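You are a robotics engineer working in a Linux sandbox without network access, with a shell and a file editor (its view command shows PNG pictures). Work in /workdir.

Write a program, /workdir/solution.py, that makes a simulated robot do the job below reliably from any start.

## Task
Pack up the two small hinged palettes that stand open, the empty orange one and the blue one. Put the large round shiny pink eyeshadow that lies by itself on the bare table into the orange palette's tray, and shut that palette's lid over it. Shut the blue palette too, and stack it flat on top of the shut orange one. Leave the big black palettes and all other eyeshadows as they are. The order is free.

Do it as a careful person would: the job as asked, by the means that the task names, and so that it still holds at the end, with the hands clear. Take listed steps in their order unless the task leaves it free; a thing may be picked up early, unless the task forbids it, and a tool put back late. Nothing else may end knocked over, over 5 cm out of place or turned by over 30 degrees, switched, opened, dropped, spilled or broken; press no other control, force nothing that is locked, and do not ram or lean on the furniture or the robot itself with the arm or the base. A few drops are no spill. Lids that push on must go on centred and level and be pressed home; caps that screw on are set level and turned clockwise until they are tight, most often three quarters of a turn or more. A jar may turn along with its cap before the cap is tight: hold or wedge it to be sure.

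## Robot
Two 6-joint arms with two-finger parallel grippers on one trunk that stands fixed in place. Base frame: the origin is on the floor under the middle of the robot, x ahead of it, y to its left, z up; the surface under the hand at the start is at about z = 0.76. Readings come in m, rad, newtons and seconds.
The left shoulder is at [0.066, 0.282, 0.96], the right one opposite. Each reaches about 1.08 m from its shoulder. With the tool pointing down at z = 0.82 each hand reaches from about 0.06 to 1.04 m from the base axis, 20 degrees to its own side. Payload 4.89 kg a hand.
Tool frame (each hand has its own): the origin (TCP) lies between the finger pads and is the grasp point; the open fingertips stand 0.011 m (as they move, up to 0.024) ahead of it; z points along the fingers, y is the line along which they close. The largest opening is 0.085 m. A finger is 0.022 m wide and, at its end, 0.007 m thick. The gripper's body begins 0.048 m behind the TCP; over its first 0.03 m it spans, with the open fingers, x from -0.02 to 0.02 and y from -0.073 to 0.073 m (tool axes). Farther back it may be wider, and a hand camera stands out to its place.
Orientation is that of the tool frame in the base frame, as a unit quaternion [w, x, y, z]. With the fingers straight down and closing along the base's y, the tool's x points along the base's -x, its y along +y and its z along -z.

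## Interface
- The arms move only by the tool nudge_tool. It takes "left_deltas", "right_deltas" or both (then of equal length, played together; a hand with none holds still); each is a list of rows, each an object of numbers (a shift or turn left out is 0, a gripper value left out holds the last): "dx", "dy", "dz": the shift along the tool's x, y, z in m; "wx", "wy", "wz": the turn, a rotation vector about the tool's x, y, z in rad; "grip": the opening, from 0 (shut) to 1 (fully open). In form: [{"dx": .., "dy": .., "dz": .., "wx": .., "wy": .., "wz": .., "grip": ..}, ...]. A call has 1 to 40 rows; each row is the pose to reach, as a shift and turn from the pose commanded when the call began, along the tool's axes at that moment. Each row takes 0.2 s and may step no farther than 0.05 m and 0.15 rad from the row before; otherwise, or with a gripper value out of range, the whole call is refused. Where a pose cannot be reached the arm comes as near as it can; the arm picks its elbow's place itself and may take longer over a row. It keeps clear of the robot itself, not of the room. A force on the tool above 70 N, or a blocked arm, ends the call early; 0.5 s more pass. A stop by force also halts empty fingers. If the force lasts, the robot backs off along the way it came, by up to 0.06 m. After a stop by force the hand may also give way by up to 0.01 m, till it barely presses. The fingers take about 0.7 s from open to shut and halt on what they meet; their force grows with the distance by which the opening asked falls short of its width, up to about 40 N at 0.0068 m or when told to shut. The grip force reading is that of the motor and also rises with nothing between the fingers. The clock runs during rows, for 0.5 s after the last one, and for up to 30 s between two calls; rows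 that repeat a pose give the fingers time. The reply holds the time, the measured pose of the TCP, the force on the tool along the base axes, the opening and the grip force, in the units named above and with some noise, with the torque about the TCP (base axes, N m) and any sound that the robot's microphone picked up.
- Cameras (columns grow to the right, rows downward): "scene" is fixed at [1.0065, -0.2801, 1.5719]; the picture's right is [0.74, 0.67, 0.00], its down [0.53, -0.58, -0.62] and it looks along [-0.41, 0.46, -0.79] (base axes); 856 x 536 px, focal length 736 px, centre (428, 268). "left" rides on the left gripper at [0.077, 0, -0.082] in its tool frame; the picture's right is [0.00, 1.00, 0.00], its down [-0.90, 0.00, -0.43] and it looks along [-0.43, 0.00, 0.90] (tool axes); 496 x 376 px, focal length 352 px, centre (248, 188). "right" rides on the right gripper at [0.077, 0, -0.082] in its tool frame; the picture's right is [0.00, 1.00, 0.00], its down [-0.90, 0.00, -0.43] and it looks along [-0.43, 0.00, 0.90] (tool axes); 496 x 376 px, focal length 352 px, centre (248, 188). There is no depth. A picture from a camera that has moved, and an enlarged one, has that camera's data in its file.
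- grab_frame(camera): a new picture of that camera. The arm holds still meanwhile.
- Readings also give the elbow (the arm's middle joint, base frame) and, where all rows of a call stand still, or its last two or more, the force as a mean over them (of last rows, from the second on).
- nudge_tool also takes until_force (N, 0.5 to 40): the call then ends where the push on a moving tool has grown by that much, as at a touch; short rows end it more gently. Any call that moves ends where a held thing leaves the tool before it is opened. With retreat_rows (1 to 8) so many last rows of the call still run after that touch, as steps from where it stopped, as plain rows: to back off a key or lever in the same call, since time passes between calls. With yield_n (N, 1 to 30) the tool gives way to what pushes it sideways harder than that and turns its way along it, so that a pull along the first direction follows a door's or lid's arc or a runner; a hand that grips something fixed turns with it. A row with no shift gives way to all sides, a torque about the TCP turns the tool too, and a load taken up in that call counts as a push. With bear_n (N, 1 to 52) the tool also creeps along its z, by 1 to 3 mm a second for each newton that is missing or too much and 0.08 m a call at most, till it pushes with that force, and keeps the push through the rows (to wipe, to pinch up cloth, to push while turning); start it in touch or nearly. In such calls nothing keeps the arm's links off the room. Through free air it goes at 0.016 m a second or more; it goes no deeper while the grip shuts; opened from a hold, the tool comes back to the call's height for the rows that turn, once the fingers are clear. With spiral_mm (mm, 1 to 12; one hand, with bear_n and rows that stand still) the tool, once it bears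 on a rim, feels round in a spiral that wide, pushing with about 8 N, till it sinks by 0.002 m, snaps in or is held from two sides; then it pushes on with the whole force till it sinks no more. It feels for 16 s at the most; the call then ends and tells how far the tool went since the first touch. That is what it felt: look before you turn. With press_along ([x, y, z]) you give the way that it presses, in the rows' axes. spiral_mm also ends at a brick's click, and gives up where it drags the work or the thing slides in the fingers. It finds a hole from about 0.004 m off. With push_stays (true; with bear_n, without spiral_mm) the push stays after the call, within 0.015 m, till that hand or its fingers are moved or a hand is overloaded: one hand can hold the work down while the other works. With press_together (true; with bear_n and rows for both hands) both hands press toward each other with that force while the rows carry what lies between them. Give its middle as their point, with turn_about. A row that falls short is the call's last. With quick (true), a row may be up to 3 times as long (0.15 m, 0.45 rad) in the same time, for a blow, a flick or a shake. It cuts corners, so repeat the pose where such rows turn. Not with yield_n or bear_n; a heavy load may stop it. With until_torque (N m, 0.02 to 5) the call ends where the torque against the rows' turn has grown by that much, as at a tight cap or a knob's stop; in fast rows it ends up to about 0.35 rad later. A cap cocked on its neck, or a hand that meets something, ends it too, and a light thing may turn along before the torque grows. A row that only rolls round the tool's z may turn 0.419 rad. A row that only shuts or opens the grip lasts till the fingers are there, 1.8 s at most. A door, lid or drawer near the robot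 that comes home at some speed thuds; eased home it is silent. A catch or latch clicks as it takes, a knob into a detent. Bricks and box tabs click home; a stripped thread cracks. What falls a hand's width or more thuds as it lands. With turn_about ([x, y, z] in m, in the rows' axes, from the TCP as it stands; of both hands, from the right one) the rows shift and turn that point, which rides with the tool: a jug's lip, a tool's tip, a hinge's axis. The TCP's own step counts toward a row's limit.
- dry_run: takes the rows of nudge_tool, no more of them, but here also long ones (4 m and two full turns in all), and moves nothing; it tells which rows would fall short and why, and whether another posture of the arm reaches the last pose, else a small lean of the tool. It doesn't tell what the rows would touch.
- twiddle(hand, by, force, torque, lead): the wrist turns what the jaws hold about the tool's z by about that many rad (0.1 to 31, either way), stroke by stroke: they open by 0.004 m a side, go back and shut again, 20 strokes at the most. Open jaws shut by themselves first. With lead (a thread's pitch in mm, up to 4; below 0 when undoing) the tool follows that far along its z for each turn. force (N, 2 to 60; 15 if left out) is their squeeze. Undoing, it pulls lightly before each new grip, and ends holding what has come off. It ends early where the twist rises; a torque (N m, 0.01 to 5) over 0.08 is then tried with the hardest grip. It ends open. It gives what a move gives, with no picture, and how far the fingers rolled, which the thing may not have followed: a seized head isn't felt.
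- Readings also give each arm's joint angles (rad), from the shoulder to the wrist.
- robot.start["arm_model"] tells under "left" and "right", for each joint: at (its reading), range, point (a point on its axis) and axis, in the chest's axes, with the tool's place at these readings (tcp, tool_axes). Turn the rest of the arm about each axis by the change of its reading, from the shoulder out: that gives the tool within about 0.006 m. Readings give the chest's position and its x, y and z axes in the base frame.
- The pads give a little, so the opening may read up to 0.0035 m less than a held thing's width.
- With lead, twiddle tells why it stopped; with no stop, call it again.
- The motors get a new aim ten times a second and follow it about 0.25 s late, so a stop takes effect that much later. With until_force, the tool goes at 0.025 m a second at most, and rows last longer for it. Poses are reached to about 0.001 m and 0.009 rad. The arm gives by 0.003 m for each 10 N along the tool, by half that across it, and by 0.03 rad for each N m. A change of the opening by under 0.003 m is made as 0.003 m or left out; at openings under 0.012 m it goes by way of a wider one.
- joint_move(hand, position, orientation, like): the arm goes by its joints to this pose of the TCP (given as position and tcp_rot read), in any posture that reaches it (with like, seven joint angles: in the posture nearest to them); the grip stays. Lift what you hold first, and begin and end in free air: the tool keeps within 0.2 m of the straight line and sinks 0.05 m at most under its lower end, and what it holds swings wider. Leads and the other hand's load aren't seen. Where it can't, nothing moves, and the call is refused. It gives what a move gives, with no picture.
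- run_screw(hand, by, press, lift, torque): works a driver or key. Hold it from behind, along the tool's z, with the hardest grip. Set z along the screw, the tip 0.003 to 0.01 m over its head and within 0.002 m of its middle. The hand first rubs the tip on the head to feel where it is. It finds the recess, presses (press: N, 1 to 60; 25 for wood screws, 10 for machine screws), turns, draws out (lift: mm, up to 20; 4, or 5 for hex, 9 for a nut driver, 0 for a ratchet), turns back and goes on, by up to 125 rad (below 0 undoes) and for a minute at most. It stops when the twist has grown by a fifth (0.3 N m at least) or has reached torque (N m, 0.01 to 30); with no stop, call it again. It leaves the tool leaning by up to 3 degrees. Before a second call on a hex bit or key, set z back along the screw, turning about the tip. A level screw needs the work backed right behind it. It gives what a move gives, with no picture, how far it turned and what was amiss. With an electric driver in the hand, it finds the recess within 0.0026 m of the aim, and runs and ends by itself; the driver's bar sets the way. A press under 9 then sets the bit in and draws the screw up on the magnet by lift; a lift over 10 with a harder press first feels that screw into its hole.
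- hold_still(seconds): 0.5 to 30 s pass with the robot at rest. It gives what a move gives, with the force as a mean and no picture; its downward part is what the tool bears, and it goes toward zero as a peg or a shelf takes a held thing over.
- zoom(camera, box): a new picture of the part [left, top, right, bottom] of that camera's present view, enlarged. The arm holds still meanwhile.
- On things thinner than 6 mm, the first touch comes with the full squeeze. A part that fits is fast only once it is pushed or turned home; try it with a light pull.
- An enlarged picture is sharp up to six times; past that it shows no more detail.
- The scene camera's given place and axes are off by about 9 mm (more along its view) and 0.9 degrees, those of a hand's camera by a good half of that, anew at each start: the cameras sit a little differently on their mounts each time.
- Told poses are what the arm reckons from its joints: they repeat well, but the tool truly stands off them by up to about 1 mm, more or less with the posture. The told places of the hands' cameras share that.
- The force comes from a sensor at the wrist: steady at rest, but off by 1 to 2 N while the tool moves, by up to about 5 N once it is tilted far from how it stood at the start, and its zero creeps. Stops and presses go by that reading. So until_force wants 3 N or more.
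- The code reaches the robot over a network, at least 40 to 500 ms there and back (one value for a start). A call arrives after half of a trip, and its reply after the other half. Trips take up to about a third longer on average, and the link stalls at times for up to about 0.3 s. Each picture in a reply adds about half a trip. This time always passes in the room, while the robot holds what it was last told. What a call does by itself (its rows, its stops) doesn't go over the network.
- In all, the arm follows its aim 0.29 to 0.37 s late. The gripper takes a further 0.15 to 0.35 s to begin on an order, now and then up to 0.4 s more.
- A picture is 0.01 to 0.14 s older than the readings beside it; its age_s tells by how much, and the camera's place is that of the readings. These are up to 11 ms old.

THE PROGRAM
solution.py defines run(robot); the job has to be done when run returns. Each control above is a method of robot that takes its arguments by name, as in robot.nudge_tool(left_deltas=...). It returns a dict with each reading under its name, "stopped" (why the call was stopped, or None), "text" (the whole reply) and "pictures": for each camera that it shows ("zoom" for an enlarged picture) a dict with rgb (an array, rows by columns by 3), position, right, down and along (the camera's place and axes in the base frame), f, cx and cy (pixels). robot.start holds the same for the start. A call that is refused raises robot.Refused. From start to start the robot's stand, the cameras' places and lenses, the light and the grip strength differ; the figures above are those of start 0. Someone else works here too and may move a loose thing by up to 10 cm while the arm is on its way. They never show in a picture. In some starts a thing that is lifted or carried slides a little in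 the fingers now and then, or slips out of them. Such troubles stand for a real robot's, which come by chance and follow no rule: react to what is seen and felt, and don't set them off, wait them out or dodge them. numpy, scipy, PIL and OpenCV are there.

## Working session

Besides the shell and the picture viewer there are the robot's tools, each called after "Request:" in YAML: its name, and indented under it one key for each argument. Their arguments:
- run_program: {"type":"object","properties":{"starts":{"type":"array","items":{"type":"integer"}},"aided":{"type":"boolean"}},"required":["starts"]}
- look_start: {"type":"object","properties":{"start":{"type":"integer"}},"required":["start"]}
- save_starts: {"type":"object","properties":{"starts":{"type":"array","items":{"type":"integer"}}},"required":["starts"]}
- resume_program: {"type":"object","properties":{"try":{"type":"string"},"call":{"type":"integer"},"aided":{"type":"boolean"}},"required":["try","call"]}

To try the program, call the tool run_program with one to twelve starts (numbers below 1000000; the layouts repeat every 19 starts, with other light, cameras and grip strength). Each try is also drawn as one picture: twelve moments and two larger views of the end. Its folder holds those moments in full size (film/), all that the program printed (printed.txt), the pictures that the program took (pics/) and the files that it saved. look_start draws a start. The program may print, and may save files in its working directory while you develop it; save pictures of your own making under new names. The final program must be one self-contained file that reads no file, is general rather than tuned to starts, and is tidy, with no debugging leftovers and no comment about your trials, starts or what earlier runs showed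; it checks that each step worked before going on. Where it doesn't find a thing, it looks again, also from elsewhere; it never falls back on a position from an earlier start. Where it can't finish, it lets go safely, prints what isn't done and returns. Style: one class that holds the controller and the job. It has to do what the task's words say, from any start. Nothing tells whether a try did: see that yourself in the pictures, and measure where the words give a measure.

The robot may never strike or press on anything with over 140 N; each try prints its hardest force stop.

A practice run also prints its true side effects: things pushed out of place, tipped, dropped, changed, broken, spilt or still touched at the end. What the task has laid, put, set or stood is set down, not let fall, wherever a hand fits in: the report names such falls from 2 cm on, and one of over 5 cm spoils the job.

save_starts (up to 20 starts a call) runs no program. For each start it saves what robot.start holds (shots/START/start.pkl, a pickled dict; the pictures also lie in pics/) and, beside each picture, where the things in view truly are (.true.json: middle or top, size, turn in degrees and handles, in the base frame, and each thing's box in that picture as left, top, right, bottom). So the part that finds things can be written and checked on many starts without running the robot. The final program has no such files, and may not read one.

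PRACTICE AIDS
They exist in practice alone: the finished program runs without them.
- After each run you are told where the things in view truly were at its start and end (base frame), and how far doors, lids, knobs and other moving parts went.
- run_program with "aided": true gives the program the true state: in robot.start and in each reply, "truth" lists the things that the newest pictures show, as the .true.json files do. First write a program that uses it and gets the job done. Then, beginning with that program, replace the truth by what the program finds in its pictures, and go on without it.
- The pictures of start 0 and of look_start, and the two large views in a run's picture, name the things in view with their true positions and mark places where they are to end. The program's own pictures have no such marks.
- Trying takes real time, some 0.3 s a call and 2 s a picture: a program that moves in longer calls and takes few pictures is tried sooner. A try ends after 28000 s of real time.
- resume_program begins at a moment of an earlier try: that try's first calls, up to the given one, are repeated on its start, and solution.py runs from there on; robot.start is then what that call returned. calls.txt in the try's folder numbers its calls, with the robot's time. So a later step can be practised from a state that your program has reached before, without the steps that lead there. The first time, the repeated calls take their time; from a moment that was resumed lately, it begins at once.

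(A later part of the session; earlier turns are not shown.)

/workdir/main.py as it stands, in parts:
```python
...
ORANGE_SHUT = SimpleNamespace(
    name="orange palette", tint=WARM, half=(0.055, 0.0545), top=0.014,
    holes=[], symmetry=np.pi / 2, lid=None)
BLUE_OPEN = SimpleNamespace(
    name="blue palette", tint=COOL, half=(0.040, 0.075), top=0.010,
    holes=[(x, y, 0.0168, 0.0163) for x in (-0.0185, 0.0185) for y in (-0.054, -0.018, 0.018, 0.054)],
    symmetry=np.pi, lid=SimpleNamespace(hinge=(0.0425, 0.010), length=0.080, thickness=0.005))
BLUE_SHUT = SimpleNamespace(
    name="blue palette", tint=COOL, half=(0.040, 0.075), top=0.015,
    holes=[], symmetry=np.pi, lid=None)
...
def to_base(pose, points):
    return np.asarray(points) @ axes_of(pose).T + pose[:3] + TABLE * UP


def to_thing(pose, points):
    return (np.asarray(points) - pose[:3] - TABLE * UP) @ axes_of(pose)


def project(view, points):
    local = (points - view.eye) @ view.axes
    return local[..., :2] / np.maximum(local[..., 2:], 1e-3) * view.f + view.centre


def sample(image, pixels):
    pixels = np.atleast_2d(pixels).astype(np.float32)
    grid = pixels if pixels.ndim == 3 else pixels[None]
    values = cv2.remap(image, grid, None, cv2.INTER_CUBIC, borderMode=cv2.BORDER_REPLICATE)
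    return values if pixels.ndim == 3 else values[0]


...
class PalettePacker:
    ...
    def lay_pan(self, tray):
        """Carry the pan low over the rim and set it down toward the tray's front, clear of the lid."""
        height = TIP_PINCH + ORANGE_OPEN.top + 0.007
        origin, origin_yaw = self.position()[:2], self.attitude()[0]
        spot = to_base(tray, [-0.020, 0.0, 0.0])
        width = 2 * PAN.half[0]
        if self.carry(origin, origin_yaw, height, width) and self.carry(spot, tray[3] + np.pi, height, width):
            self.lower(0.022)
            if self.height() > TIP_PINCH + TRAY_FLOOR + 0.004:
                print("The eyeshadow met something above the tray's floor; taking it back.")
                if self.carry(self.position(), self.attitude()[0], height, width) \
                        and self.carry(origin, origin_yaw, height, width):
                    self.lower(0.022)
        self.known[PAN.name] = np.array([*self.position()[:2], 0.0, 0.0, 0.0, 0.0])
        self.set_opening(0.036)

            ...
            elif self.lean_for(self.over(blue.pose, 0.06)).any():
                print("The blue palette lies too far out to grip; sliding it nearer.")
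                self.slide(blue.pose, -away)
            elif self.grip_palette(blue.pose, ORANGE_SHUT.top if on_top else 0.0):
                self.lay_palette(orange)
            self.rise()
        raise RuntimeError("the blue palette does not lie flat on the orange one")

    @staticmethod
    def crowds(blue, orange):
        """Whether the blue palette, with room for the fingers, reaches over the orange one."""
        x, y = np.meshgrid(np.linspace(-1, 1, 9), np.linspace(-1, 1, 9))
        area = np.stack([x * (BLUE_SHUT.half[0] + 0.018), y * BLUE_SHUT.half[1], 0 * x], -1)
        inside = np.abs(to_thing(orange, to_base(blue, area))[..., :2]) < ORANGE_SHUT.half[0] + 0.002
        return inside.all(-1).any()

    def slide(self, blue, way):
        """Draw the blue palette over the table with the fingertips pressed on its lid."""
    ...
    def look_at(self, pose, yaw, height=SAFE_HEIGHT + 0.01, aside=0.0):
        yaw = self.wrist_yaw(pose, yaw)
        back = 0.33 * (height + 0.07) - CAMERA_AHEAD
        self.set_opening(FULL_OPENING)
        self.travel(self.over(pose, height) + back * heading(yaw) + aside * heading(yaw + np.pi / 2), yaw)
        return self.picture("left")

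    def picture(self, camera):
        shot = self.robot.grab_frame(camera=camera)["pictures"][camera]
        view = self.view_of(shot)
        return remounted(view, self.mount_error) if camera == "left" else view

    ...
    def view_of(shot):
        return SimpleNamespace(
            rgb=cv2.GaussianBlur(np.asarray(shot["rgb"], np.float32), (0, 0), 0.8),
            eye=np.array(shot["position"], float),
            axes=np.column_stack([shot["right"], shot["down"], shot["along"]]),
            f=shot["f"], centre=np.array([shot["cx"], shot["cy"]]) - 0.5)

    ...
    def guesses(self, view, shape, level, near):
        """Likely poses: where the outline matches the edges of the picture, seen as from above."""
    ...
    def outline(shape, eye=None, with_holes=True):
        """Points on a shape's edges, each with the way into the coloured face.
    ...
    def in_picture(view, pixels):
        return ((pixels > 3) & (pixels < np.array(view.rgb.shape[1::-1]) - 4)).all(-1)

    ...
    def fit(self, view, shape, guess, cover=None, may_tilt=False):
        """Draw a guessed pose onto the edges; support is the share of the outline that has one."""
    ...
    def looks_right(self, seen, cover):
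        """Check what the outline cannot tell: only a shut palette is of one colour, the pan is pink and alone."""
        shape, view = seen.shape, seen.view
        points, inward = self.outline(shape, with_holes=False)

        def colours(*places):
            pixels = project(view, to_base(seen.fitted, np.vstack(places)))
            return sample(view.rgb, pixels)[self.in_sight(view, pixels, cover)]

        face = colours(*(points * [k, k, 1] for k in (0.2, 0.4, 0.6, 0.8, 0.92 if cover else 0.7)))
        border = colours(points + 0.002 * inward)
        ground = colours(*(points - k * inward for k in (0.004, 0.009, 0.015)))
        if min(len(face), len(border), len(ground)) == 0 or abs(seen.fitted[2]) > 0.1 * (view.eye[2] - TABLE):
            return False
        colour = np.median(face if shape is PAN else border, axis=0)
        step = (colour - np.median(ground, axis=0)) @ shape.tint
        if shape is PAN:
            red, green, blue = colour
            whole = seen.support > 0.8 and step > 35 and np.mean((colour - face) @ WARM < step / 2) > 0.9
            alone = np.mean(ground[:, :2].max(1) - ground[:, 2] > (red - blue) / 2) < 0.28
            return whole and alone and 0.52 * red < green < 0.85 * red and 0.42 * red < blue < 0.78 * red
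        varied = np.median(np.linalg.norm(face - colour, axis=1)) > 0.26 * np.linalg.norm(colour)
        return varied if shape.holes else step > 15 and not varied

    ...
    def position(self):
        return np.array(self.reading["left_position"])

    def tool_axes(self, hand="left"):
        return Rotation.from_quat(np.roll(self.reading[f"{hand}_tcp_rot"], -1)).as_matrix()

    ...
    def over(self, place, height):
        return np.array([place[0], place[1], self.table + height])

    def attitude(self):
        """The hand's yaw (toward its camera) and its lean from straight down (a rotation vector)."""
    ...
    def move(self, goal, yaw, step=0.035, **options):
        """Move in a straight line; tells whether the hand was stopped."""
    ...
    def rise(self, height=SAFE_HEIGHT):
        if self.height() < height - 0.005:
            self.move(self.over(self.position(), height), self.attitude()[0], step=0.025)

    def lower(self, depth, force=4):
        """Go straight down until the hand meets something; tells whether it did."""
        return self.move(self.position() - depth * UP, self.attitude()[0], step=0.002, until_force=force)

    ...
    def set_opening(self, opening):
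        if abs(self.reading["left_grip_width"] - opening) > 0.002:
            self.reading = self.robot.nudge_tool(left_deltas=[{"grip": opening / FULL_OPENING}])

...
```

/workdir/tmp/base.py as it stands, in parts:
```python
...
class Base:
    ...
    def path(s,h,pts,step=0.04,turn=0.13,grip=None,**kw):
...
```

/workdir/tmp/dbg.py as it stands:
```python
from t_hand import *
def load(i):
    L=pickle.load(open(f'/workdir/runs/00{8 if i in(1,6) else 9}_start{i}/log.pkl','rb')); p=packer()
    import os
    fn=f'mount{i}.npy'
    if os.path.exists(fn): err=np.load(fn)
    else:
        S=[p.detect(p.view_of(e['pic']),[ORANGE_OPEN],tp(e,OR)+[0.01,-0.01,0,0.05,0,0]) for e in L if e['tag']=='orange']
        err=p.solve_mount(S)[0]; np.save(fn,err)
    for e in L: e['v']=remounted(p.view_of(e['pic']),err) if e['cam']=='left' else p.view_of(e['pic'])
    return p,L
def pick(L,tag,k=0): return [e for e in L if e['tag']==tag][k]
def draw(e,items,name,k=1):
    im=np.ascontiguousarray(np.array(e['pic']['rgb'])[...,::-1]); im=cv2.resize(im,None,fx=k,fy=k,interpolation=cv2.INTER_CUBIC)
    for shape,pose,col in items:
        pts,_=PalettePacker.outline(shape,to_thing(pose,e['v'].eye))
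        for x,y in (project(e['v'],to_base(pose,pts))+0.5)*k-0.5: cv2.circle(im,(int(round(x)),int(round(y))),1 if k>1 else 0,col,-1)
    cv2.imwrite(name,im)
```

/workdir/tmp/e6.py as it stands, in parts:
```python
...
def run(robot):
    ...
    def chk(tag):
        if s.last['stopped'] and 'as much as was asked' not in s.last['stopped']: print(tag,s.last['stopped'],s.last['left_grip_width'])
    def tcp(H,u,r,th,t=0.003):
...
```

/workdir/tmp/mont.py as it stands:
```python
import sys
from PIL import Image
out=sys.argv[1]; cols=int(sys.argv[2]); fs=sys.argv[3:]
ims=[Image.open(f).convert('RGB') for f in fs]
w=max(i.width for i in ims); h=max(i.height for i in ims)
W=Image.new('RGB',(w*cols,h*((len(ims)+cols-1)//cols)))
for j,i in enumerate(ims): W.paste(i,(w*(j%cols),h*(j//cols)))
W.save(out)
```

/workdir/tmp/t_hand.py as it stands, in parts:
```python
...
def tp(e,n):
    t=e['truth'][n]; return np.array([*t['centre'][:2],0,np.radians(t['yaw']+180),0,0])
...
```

Request:
run_program:
  starts: [21,22,23]

```text
start 21: the program ran to its end; ended at 195 s after 99 calls; force stops 0; side effects: none; picture: runs/010_start21/film.png
truly, at the start (base frame, m): round salmon metallic eyeshadow middle [0.608, -0.17, 0.762], turned -135.0 degrees; nine-pan palette top [0.7, -0.035, 0.764], turned -45.0 degrees; nine-pan palette lid middle [0.745, 0.009, 0.827], turned to 88.0 degrees (shut 0.0, open 180.0); ocean palette lid middle [0.897, 0.162, 0.809], turned to 100.1 degrees (shut 0.0, open 150.0); ocean palette middle [0.863, 0.127, 0.765], turned -135.0 degrees; nine-pan palette middle [0.7, -0.035, 0.765], turned -135.0 degrees; release button of the pan lifter middle [0.682, -0.329, 0.88], slid to -0.0 (shut 0.0, open 0.01); magnetic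 pan lifter middle [0.682, -0.329, 0.822], turned -135.0 degrees; face cloth middle [0.424, -0.321, 0.763], its own corners [[0.427, -0.173, 0.763], [0.279, -0.313, 0.763], [0.42, -0.462, 0.763], [0.568, -0.323, 0.764]], 100% lying open; lifter stand middle [0.682, -0.329, 0.782], turned -135.0 degrees; shader brush middle [0.582, -0.444, 0.784], turned -45.0 degrees; swatch tile middle [0.64, -0.4, 0.763], turned -135.0 degrees; blending brush middle [0.564, -0.462, 0.784], turned -45.0 degrees; brush rest middle [0.573, -0.453, 0.773], turned -135.0 degrees
truly, at the end (base frame, m): nine-pan palette top [0.7, -0.035, 0.764], turned -45.0 degrees; nine-pan palette lid middle [0.7, -0.035, 0.773], turned to -0.0 degrees (shut 0.0, open 180.0); ocean palette lid middle [0.701, -0.034, 0.787], turned to -0.0 degrees (shut 0.0, open 150.0); ocean palette middle [0.701, -0.034, 0.779], turned -135.0 degrees; nine-pan palette middle [0.7, -0.035, 0.765], turned -135.0 degrees; nine-pan palette spine middle [0.739, 0.004, 0.768], turned to 90.0 degrees (shut 0.0, open 90.0); round olive shimmer eyeshadow middle [0.85, -0.147, 0.766], turned -135.0 degrees; round olive satin eyeshadow middle [0.87, -0.13, 0.766], turned -135.0 degrees; square fern green matte eyeshadow middle [0.886, -0.108, 0.766], turned -135.0 degrees; release button of the pan lifter middle [0.682, -0.329, 0.88], slid to -0.0 (shut 0.0, open 0.01); round jade satin eyeshadow middle [0.912, -0.096, 0.766], turned -135.0 degrees; round leaf green satin eyeshadow middle [0.906, -0.127, 0.766], turned -135.0 degrees; round mustard satin eyeshadow middle [0.923, -0.072, 0.766], turned -135.0 degrees; round chartreuse shimmer eyeshadow middle [0.942, -0.053, 0.766], turned -135.0 degrees; round jade satin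 eyeshadow middle [0.931, -0.115, 0.766], turned -135.0 degrees; magnetic pan lifter middle [0.682, -0.329, 0.822], turned -135.0 degrees
truly, parts that move: nine-pan palette lid turns from 0 (shut) to 180 (open) degrees: 88 at the start, -0 to 88.3 on the way, -0 at the end; ocean palette lid turns from 0 (shut) to 150 (open) degrees: 100.1 at the start, -0 to 100.1 on the way, -0 at the end; release button of the pan lifter slides from 0 (shut) to 10 (open) mm: -0 at the start, -0 to -0 on the way, -0 at the end; nine-pan palette spine turns from 0 (shut) to 90 (open) degrees: 46 at the start, 45.9 to 90 on the way, 90 at the end
The pink eyeshadow is not where it was; looking again.
Done: both palettes are shut and stacked, with the eyeshadow inside.

start 22: the program ran to its end; ended at 211 s after 112 calls; force stops 0; side effects: none; picture: runs/010_start22/film.png
truly, at the start (base frame, m): round salmon metallic eyeshadow middle [0.643, -0.134, 0.762], turned -135.0 degrees; nine-pan palette top [0.735, 0.0, 0.764], turned -45.0 degrees; nine-pan palette lid middle [0.78, 0.045, 0.827], turned to 88.0 degrees (shut 0.0, open 180.0); ocean palette lid middle [0.933, 0.198, 0.809], turned to 100.1 degrees (shut 0.0, open 150.0); ocean palette middle [0.898, 0.163, 0.765], turned -135.0 degrees; nine-pan palette middle [0.735, 0.0, 0.765], turned -135.0 degrees; release button of the pan lifter middle [0.718, -0.293, 0.88], slid to -0.0 (shut 0.0, open 0.01); magnetic pan lifter middle [0.718, -0.293, 0.822], turned -135.0 degrees; shader brush middle [0.618, -0.408, 0.784], turned -45.0 degrees; lifter stand middle [0.718, -0.293, 0.782], turned -135.0 degrees; swatch tile middle [0.675, -0.364, 0.763], turned -135.0 degrees; blending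 brush middle [0.6, -0.426, 0.784], turned -45.0 degrees; face cloth middle [0.46, -0.286, 0.763], its own corners [[0.463, -0.137, 0.763], [0.315, -0.277, 0.763], [0.455, -0.427, 0.763], [0.603, -0.287, 0.764]], 100% lying open; brush rest middle [0.608, -0.417, 0.773], turned -135.0 degrees; nine-pan palette spine middle [0.777, 0.042, 0.766], turned to 46.0 degrees (shut 0.0, open 90.0); round olive shimmer eyeshadow middle [0.885, -0.111, 0.766], turned -135.0 degrees
truly, at the end (base frame, m): nine-pan palette top [0.735, 0.0, 0.764], turned -45.0 degrees; nine-pan palette lid middle [0.735, 0.0, 0.773], turned to -0.0 degrees (shut 0.0, open 180.0); ocean palette lid middle [0.736, 0.0, 0.787], turned to -0.0 degrees (shut 0.0, open 150.0); ocean palette middle [0.736, 0.0, 0.779], turned -135.0 degrees; nine-pan palette middle [0.735, 0.0, 0.765], turned -135.0 degrees; nine-pan palette spine middle [0.774, 0.039, 0.768], turned to 90.0 degrees (shut 0.0, open 90.0); round olive shimmer eyeshadow middle [0.885, -0.111, 0.766], turned -135.0 degrees; round olive satin eyeshadow middle [0.906, -0.094, 0.766], turned -135.0 degrees; square fern green matte eyeshadow middle [0.922, -0.073, 0.766], turned -135.0 degrees; round jade satin eyeshadow middle [0.947, -0.061, 0.766], turned -135.0 degrees; square moss matte eyeshadow middle [0.927, -0.115, 0.766], turned -126.0 degrees; round leaf green satin eyeshadow middle [0.941, -0.091, 0.766], turned -135.0 degrees; round mustard satin eyeshadow middle [0.958, -0.036, 0.766], turned -135.0 degrees; round chartreuse shimmer eyeshadow middle [0.977, -0.017, 0.766], turned -135.0 degrees; round jade satin eyeshadow middle [0.966, -0.08, 0.766], turned -135.0 degrees; round dusty butter satin eyeshadow middle [0.999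, -0.033, 0.766], turned -135.0 degrees
truly, parts that move: nine-pan palette lid turns from 0 (shut) to 180 (open) degrees: 88 at the start, -0 to 88.3 on the way, -0 at the end; ocean palette lid turns from 0 (shut) to 150 (open) degrees: 100.1 at the start, -0 to 100.1 on the way, -0 at the end; release button of the pan lifter slides from 0 (shut) to 10 (open) mm: -0 at the start, -0 to -0 on the way, -0 at the end; nine-pan palette spine turns from 0 (shut) to 90 (open) degrees: 46 at the start, 45.8 to 90 on the way, 90 at the end; crocodile grain palette lid turns from 0 (shut) to 180 (open) degrees: 180 at the start, 180 to 180 on the way, 180 at the end
The blue palette is not where it was; looking again.
The blue palette lies too far out to grip; sliding it nearer.
Done: both palettes are shut and stacked, with the eyeshadow inside.

start 23: the program ran to its end; ended at 179 s after 104 calls; force stops 0; side effects: none; picture: runs/010_start23/film.png
truly, at the start (base frame, m): round salmon metallic eyeshadow middle [0.573, -0.134, 0.762], turned -135.0 degrees; nine-pan palette top [0.665, 0.0, 0.764], turned -45.0 degrees; nine-pan palette lid middle [0.709, 0.045, 0.827], turned to 88.0 degrees (shut 0.0, open 180.0); ocean palette lid middle [0.862, 0.198, 0.809], turned to 100.1 degrees (shut 0.0, open 150.0); ocean palette middle [0.827, 0.163, 0.765], turned -135.0 degrees; nine-pan palette middle [0.665, 0.0, 0.765], turned -135.0 degrees; release button of the pan lifter middle [0.647, -0.293, 0.88], slid to -0.0 (shut 0.0, open 0.01); magnetic pan lifter middle [0.647, -0.293, 0.822], turned -135.0 degrees; lifter stand middle [0.647, -0.293, 0.782], turned -135.0 degrees; button of the alcohol mister middle [0.771, -0.467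, 0.883], slid to -0.0 (shut 0.0, open 0.006); swatch tile middle [0.605, -0.364, 0.763], turned -135.0 degrees; shader brush middle [0.547, -0.408, 0.784], turned -45.0 degrees; nine-pan palette spine middle [0.706, 0.042, 0.766], turned to 46.0 degrees (shut 0.0, open 90.0); blending brush middle [0.529, -0.426, 0.784], turned -45.0 degrees; round olive shimmer eyeshadow middle [0.814, -0.111, 0.766], turned -135.0 degrees; brush rest middle [0.537, -0.417, 0.773], turned -135.0 degrees
truly, at the end (base frame, m): nine-pan palette top [0.665, 0.0, 0.764], turned -45.0 degrees; nine-pan palette lid middle [0.665, 0.0, 0.773], turned to -0.0 degrees (shut 0.0, open 180.0); ocean palette lid middle [0.666, 0.003, 0.787], turned to -0.0 degrees (shut 0.0, open 150.0); ocean palette middle [0.666, 0.003, 0.779], turned -135.0 degrees; nine-pan palette middle [0.665, 0.0, 0.765], turned -135.0 degrees; nine-pan palette spine middle [0.704, 0.039, 0.768], turned to 90.0 degrees (shut 0.0, open 90.0); round olive shimmer eyeshadow middle [0.814, -0.111, 0.766], turned -135.0 degrees; round olive satin eyeshadow middle [0.835, -0.094, 0.766], turned -135.0 degrees; square fern green matte eyeshadow middle [0.851, -0.073, 0.766], turned -135.0 degrees; round khaki glitter eyeshadow middle [0.832, -0.13, 0.766], turned -135.0 degrees; release button of the pan lifter middle [0.647, -0.293, 0.88], slid to -0.0 (shut 0.0, open 0.01); round jade satin eyeshadow middle [0.877, -0.061, 0.766], turned -135.0 degrees; square moss matte eyeshadow middle [0.857, -0.115, 0.766], turned -126.0 degrees; round leaf green satin eyeshadow middle [0.87, -0.091, 0.766], turned -135.0 degrees; round mustard satin eyeshadow middle [0.887, -0.036, 0.766], turned -135.0 degrees; round olive metallic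 eyeshadow middle [0.851, -0.149, 0.766], turned -135.0 degrees
truly, parts that move: nine-pan palette lid turns from 0 (shut) to 180 (open) degrees: 88 at the start, -0 to 88 on the way, -0 at the end; ocean palette lid turns from 0 (shut) to 150 (open) degrees: 100.1 at the start, -0 to 100.1 on the way, -0 at the end; release button of the pan lifter slides from 0 (shut) to 10 (open) mm: -0 at the start, -0 to -0 on the way, -0 at the end; button of the alcohol mister slides from 0 (shut) to 6 (open) mm: -0 at the start, -0 to -0 on the way, -0 at the end; nine-pan palette spine turns from 0 (shut) to 90 (open) degrees: 46 at the start, 46 to 90 on the way, 90 at the end; crocodile grain palette lid turns from 0 (shut) to 180 (open) degrees: 180 at the start, 180 to 180 on the way, 180 at the end
The grip was lost on the way; looking again.
Done: both palettes are shut and stacked, with the eyeshadow inside.
```

View /workdir/runs/010_start22/film.png

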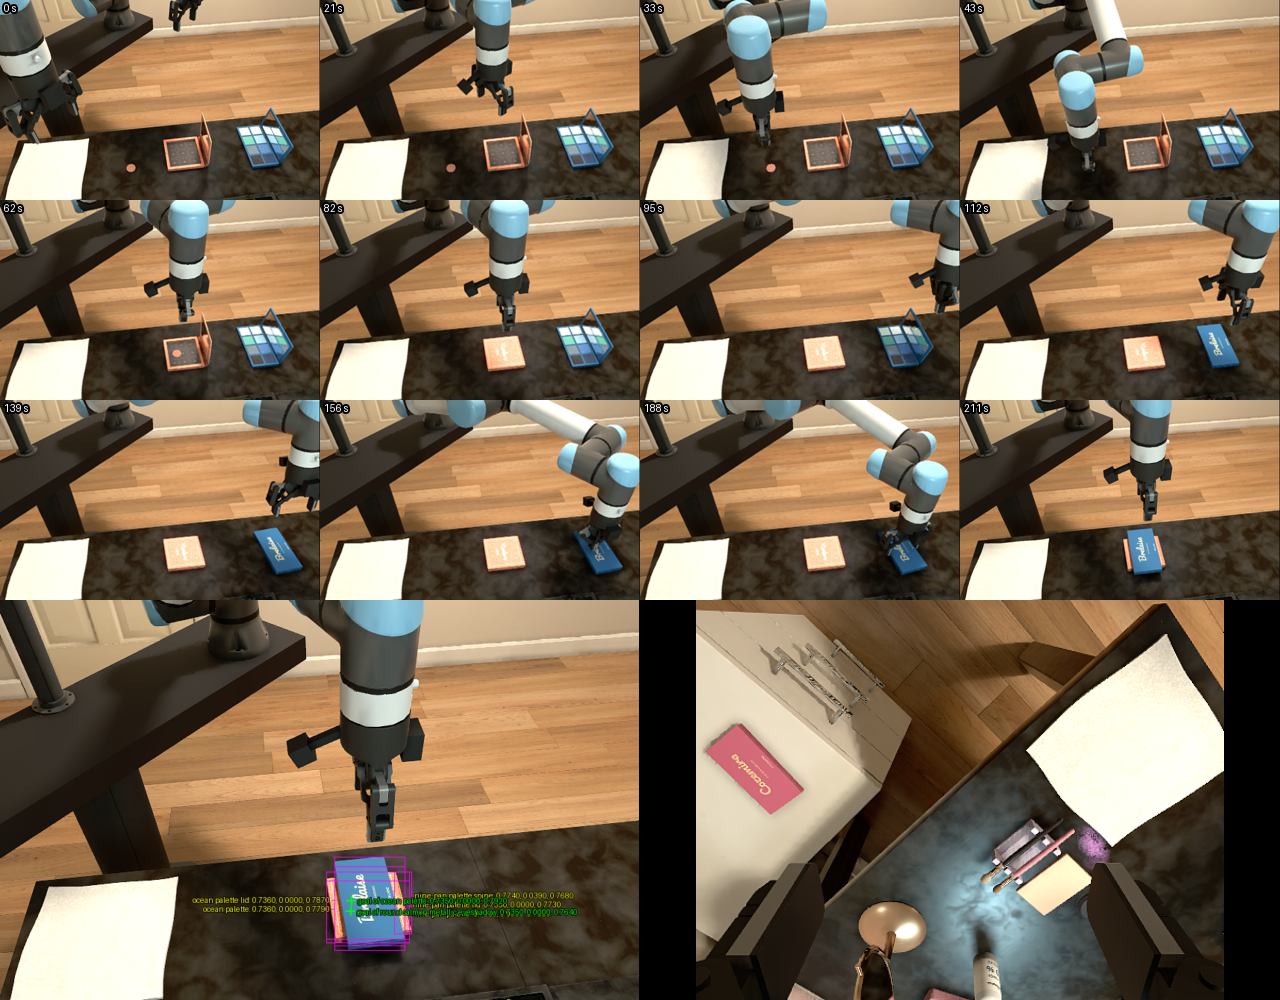

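```bash
cd /workdir/runs/010_start22 && ls . pics | head -80 | tr '\n' ' '; echo; cut -c1-170 calls.txt | sed -n 1,112p
```

```text
.: calls.txt film film.png pics printed.txt solution.py  pics: 000_left.json 000_left.png 000_right.json 000_right.png 000_scene.json 000_scene.png 002_scene.json 002_scene.png 004_left.json 004_left.png 007_left.json 007_left.png 009_left.json 009_left.png 012_left.json 012_left.png 014_left.json 014_left.png 017_left.json 017_left.png 018_scene.json 018_scene.png 020_left.json 020_left.png 026_left.json 026_left.png 029_left.json 029_left.png 042_left.json 042_left.png 044_left.json 044_left.png 046_left.json 046_left.png 061_left.json 061_left.png 062_scene.json 062_scene.png 064_left.json 064_left.png 067_left.json 067_left.png 082_left.json 082_left.png 085_left.json 085_left.png 087_left.json 087_left.png 092_left.json 092_left.png 095_left.json 095_left.png 098_left.json 098_left.png 100_left.json 100_left.png 112_left.json 112_left.png 114_left.json 114_left.png 116_left.json 116_left.png 121_left.json 121_left.png 123_left.json 123_left.png 135_left.json 135_left.png 137_left.json 137_left.png 
1 2.7 s nudge_tool
2 2.8 s grab_frame
3 7.7 s nudge_tool
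4 7.8 s grab_frame
5 11.4 s nudge_tool
6 11.5 s grab_frame
7 16.0 s nudge_tool
8 16.1 s grab_frame
9 20.5 s nudge_tool
10 20.6 s grab_frame
11 23.4 s nudge_tool
12 23.6 s grab_frame
13 26.0 s nudge_tool
14 26.1 s grab_frame
15 26.8 s grab_frame
16 29.1 s nudge_tool
17 29.2 s grab_frame
18 31.4 s nudge_tool
19 32.6 s nudge_tool
20 34.7 s nudge_tool
21 35.9 s nudge_tool
22 36.0 s grab_frame
23 37.6 s nudge_tool
24 37.7 s grab_frame
25 39.8 s nudge_tool
26 41.4 s nudge_tool
27 43.1 s nudge_tool
28 46.0 s nudge_tool
29 48.6 s nudge_tool
30 50.1 s nudge_tool
31 52.2 s nudge_tool
32 54.0 s nudge_tool
33 55.1 s nudge_tool
34 55.2 s grab_frame
35 56.9 s nudge_tool
36 57.0 s grab_frame
37 58.7 s nudge_tool
38 58.8 s grab_frame
39 62.1 s nudge_tool
40 63.6 s nudge_tool
41 64.8 s nudge_tool
42 66.9 s nudge_tool
43 68.4 s nudge_tool
44 73.2 s nudge_tool
45 77.0 s nudge_tool
46 79.2 s nudge_tool
47 81.1 s nudge_tool
48 82.3 s nudge_tool
49 82.4 s grab_frame
50 83.2 s grab_frame
51 88.2 s nudge_tool
52 88.3 s grab_frame
53 90.5 s nudge_tool
54 90.5 s grab_frame
55 93.2 s nudge_tool
56 94.8 s nudge_tool
57 96.3 s nudge_tool
58 98.5 s nudge_tool
59 100.1 s nudge_tool
60 105.4 s nudge_tool
61 108.3 s nudge_tool
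62 110.4 s nudge_tool
63 112.3 s nudge_tool
64 113.5 s nudge_tool
65 113.6 s grab_frame
66 119.7 s nudge_tool
67 119.8 s grab_frame
68 125.1 s nudge_tool
69 125.2 s grab_frame
70 129.4 s nudge_tool
71 131.6 s nudge_tool
72 132.7 s nudge_tool
73 132.8 s grab_frame
74 134.9 s nudge_tool
75 136.0 s nudge_tool
76 136.1 s grab_frame
77 138.8 s nudge_tool
78 139.0 s grab_frame
79 144.3 s nudge_tool
80 144.4 s grab_frame
81 146.5 s nudge_tool
82 150.2 s nudge_tool
83 152.4 s nudge_tool
84 156.4 s nudge_tool
85 159.9 s nudge_tool
86 162.1 s nudge_tool
87 163.8 s nudge_tool
88 165.3 s nudge_tool
89 165.4 s grab_frame
90 168.2 s nudge_tool
91 168.3 s grab_frame
92 173.2 s nudge_tool
93 173.4 s grab_frame
94 177.4 s nudge_tool
95 179.5 s nudge_tool
96 180.7 s nudge_tool
97 180.8 s grab_frame
98 182.0 s nudge_tool
99 182.1 s grab_frame
100 187.8 s nudge_tool
101 189.1 s nudge_tool
102 191.1 s nudge_tool
103 195.2 s nudge_tool
104 197.5 s nudge_tool
105 198.9 s nudge_tool
106 200.6 s nudge_tool
107 202.5 s nudge_tool
108 203.9 s nudge_tool
109 204.0 s grab_frame
110 208.8 s nudge_tool
111 208.8 s grab_frame
112 210.6 s nudge_tool
```

```bash
cd /workdir/runs/010_start22/pics && python3 ../../../tmp/mont.py ../../../tmp/m.png 4 029_left.png 044_left.png 067_left.png 082_left.png 087_left.png 092_left.png 095_left.png 098_left.png 100_left.png 112_left.png 123_left.png 137_left.png
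```

```text
(no output)
```

View /workdir/tmp/m.png

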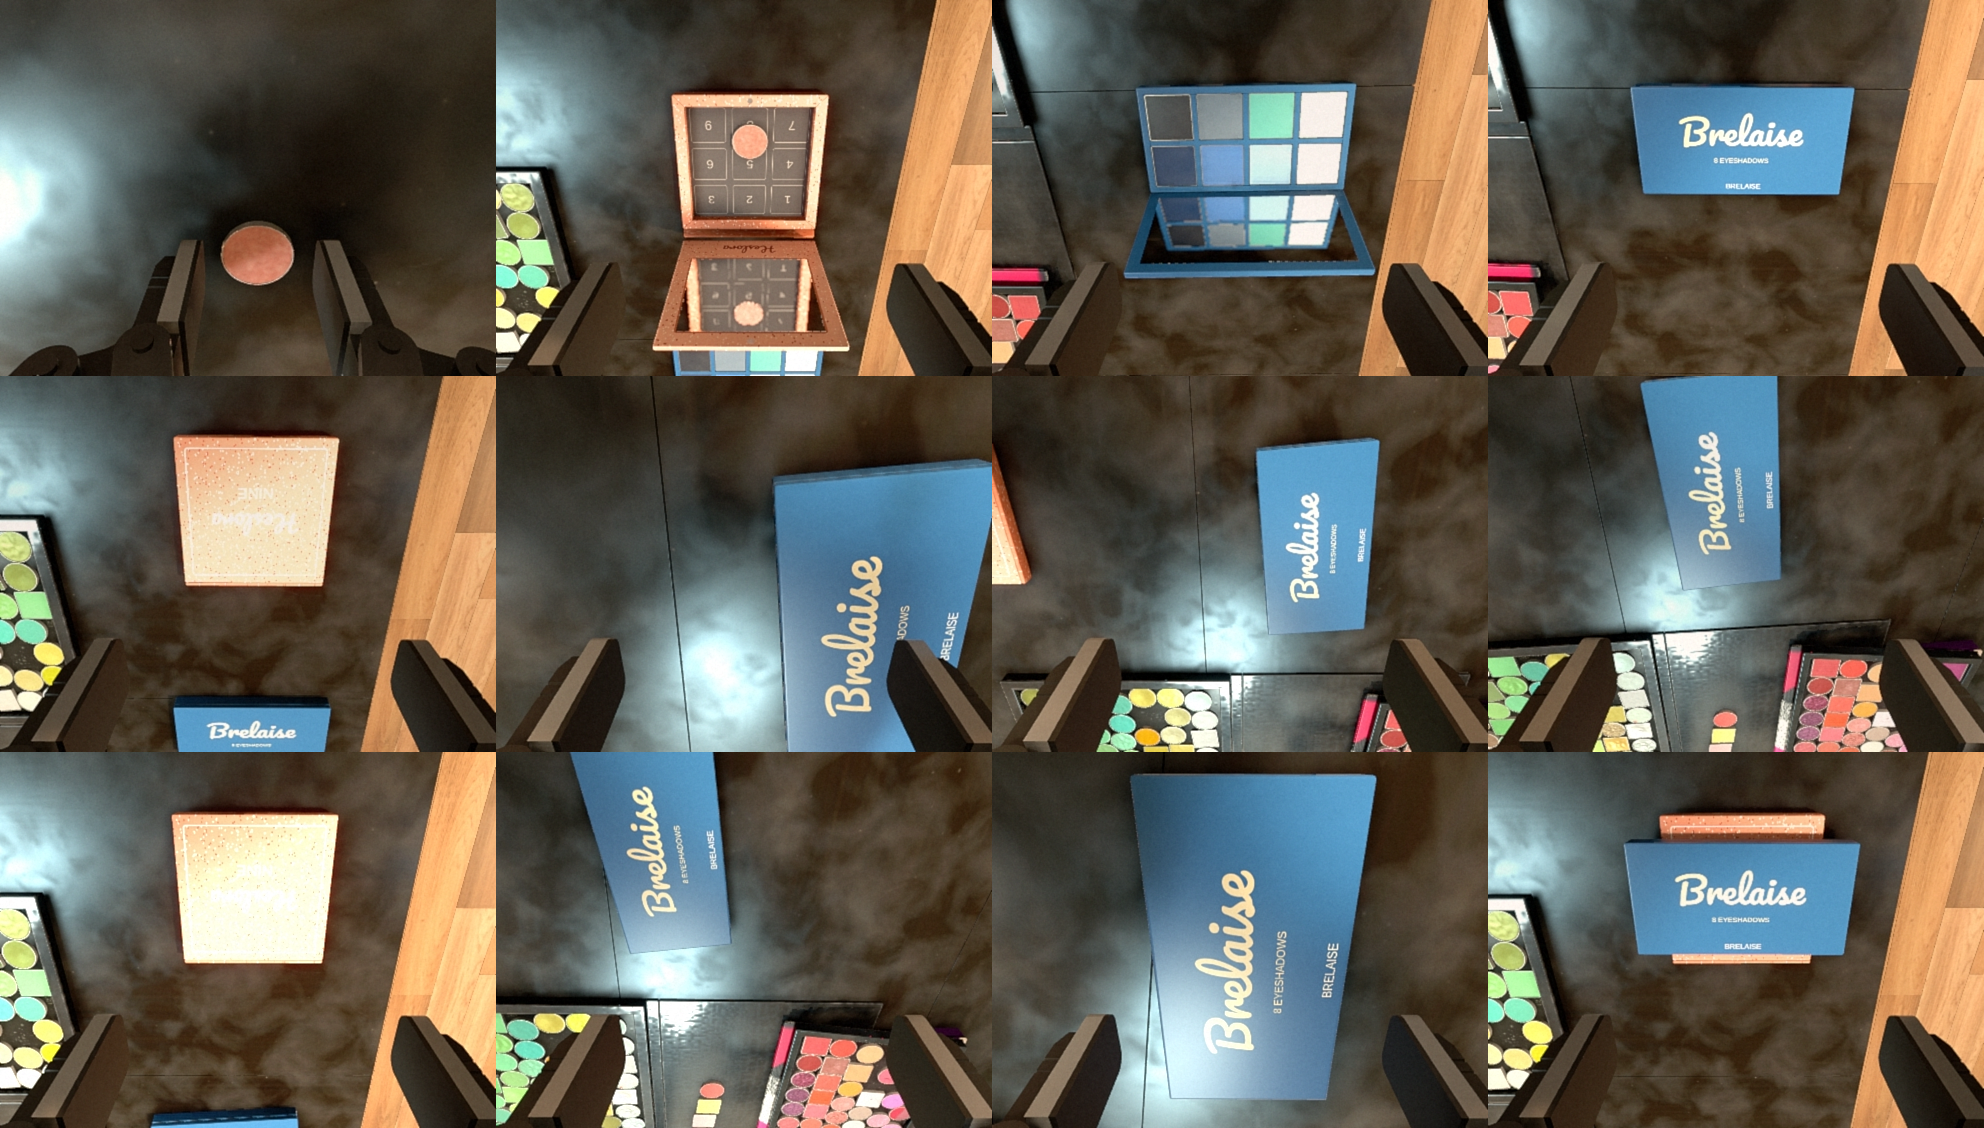

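```bash
cd /workdir/tmp && cat >> dbg.py <<'EOF'
import json
def runpic(path):
    j=json.load(open(path.replace('.png','.json'))); j['rgb']=cv2.imread(path)[...,::-1]
    return {'pic':j,'v':PalettePacker.view_of(j)}
EOF
cat ../runs/010_start22/pics/100_left.json | head -c 600; echo; cat > d6.py <<'EOF'
from dbg import *
ST=[]
def st(tag,p,v,sh,b,drop=0):
    pts,inw=p.outline(sh); pts[:,2]-=drop
    def cols(P):
        px=project(v,to_base(b,P)); return sample(v.rgb,px)[p.in_picture(v,px)]
    face=cols(np.vstack([pts*[k,k,1] for k in (0.2,0.4,0.6,0.7,0.8)])); c=np.median(cols(pts+0.002*inw),axis=0)
    ST.append((tag,c@sh.tint,*[np.mean(face@sh.tint<k*(c@sh.tint)) for k in (0.3,0.4,0.5)]))
for i in range(1,13):
    p,L=load(i)
    for e in L:
        if e['cam']!='left': continue
        tag=e['tag']
        for n,sh,tags in ((BL,BLUE_SHUT,('shut '+BL,'blue','bluelost','stack')),(OR,ORANGE_SHUT,('shut '+OR,'orange','filled'))):
            if tag in tags:
                b=tp(e,n); b[2]=0.014*(tag=='stack'); st(tag,p,e['v'],sh,b,0.004*(tag in('blue','orange','filled')))
for f in ('087','100','116'):
    e=runpic(f'/workdir/runs/010_start22/pics/{f}_left.png'); s=p.fit(e['v'],ORANGE_SHUT,p.guesses(e['v'],ORANGE_SHUT,0,np.array([.735,0,0,0,0,0]))[0]); st('glare',p,e['v'],ORANGE_SHUT,s.fitted)
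for t in set(s[0] for s in ST):
    a=np.array([s[1:] for s in ST if s[0]==t]); print(t,a.min(0),a.max(0))
EOF
python3 d6.py
```

```text
{"position": [0.6774, -0.0587, 1.0207], "right": [-0.7071, 0.7071, -0.0006], "down": [0.6372, 0.6377, 0.4328], "along": [0.3065, 0.3057, -0.9015], "f": 352.5, "cx": 248.0, "cy": 188.0, "age_s": 0.037}
blue [37.74  0.21  0.47  0.49] [60.73  0.62  0.65  0.69]
bluelost [60.3   0.13  0.13  0.14] [72.73  0.14  0.14  0.18]
stack [52.57  0.12  0.14  0.15] [74.01  0.16  0.16  0.17]
glare [103.65   0.     0.     0.  ] [126.57   0.     0.     0.  ]
shut nine-pan palette [118.08   0.     0.     0.  ] [151.77   0.     0.     0.02]
orange [116.43   0.2    0.89   0.92] [154.77   0.97   1.     1.  ]
shut ocean palette [49.89  0.13  0.13  0.14] [72.86  0.15  0.16  0.18]
filled [117.36   0.36   0.82   0.85] [157.27   0.87   0.93   0.95]
```

```bash
cd /workdir && python3 - <<'EOF'
s=open('main.py').read()
old=s[s.index("        varied = np.median("):s.index("    @staticmethod\n    def lid_point")]
s=s.replace(old,'''        hollow = np.mean(face @ shape.tint < colour @ shape.tint / 2) > 0.33
        return hollow if shape.holes else step > 15 and not hollow

''')
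s=s.replace("spot = to_base(tray, [-0.020, 0.0, 0.0])","spot = to_base(tray, [-0.010, 0.0, 0.0])")
open('main.py','w').write(s)
EOF
cat > tmp/inject.py <<'EOF'
"""usage: inject.py "{start:{fault:param}}" -> writes solution.py = main.py + faults"""
import sys,pickle
F=eval(sys.argv[1]); T={}
for k,v in F.items():
    d=pickle.load(open(f'/workdir/shots/{k}/start.pkl','rb')); T[tuple(d['left_position'])]=v
src=open('/workdir/main.py').read()+f'''
FAULTS={T!r}
'''+open('/workdir/tmp/faults.py').read()
open('/workdir/solution.py','w').write(src)
EOF
cat > tmp/faults.py <<'EOF'
PN='round salmon metallic eyeshadow'; OR='nine-pan palette'; BL='ocean palette'
np.set_printoptions(precision=3,suppress=True)
class Spy:
    def __init__(s,robot): s.r=robot; s.start=robot.start; s.Refused=robot.Refused; s.truth={}; s.note(robot.start)
    def note(s,r):
        tr=r.get('truth') or []
        if isinstance(tr,dict): tr=tr.get('things',[])
        for t in tr:
            if 'top' not in t: s.truth[t['name']]=t
        return r
    def nudge_tool(s,**k):
        r=s.note(s.r.nudge_tool(**k))
        if r['stopped'] and 'as much as was asked' not in r['stopped']: print('  stop:',r['stopped'][:70],r['t'])
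        return r
    def grab_frame(s,**k): return s.note(s.r.grab_frame(**k))
class Faulty(PalettePacker):
    def __init__(s,robot):
        super().__init__(Spy(robot)); key=min(FAULTS,key=lambda k:np.linalg.norm(np.array(k)-robot.start['left_position'])); s.f=dict(FAULTS[key]); print('faults',s.f); s.verbose=False
    def tr(s,n):
        t=s.robot.truth[n]; return np.array([*t['centre'][:2],0,np.radians(t['yaw']+180),0,0])
    def rel(s,n):
        t=s.robot.truth[n]; return f"{n[:5]} {to_thing(s.tr(OR),t['centre'])} yaw {t['yaw']} tilt {t.get('tilt')}"
    def carry(s,place,yaw,height,width):
        kind='pan' if width<0.05 else 'blue'
        if kind in s.f and np.linalg.norm(place[:2]-s.position()[:2])>0.02:
            x,y,*a=s.f.pop(kind); s.move(s.over(to_base(s.tr(OR),[x,y,0]),height),yaw+(a[0] if a else 0),step=0.015)
            if len(a)>1: s.lower(0.03)
            s.set_opening(width+0.005); s.verbose=True
            if s.f.pop('quit',0): s.rise(); s.picture('left'); print(s.rel(PN),s.rel(BL)); s.look_at(s.tr(OR),s.tr(OR)[3]+np.pi); s.look_at(s.tr(OR),s.tr(OR)[3]+np.pi/2); raise RuntimeError('quit')
            return False
        return super().carry(place,yaw,height,width)
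    def home_in(s,shape,pose,yaw_for,height):
        r=super().home_in(shape,pose,yaw_for,height)
        if shape is BLUE_SHUT and r is not None and 'aside' in s.f:
            s.move(s.position()+s.f.pop('aside')*s.tool_axes()[:,1],s.attitude()[0]); s.verbose=True
        return r
    def find(s,*shapes):
        try: r=super().find(*shapes)
        except RuntimeError:
            print('  lost',s.rel(PN),s.rel(BL)); raise
        n={'p':PN,'o':OR,'b':BL}[shapes[0].name[0]]
        if s.verbose and n!=OR: print('  t',round(s.reading['t']),'saw',to_thing(s.tr(OR),to_base(r.pose,np.zeros(3))),'sup %.2f'%r.support,'true',s.rel(n))
        return r
    def shut(s,a,b):
        if s.f.get('only')=='pan': raise RuntimeError('only pan')
        v=s.verbose; s.verbose=False; super().shut(a,b); s.verbose=v and a is BLUE_OPEN and False
    def fill_tray(s):
        if s.f.get('only')!='blue': super().fill_tray()
        s.verbose=False
def run(robot): Faulty(robot).run()
EOF
python3 tmp/inject.py "{0:{'pan':(-0.040,0),'only':'pan'},1:{'pan':(-0.050,0),'only':'pan'},2:{'pan':(-0.060,0),'only':'pan'},3:{'blue':(0.062,0),'only':'blue'},4:{'blue':(0.085,0),'only':'blue'}}"
```

```text
(no output)
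```

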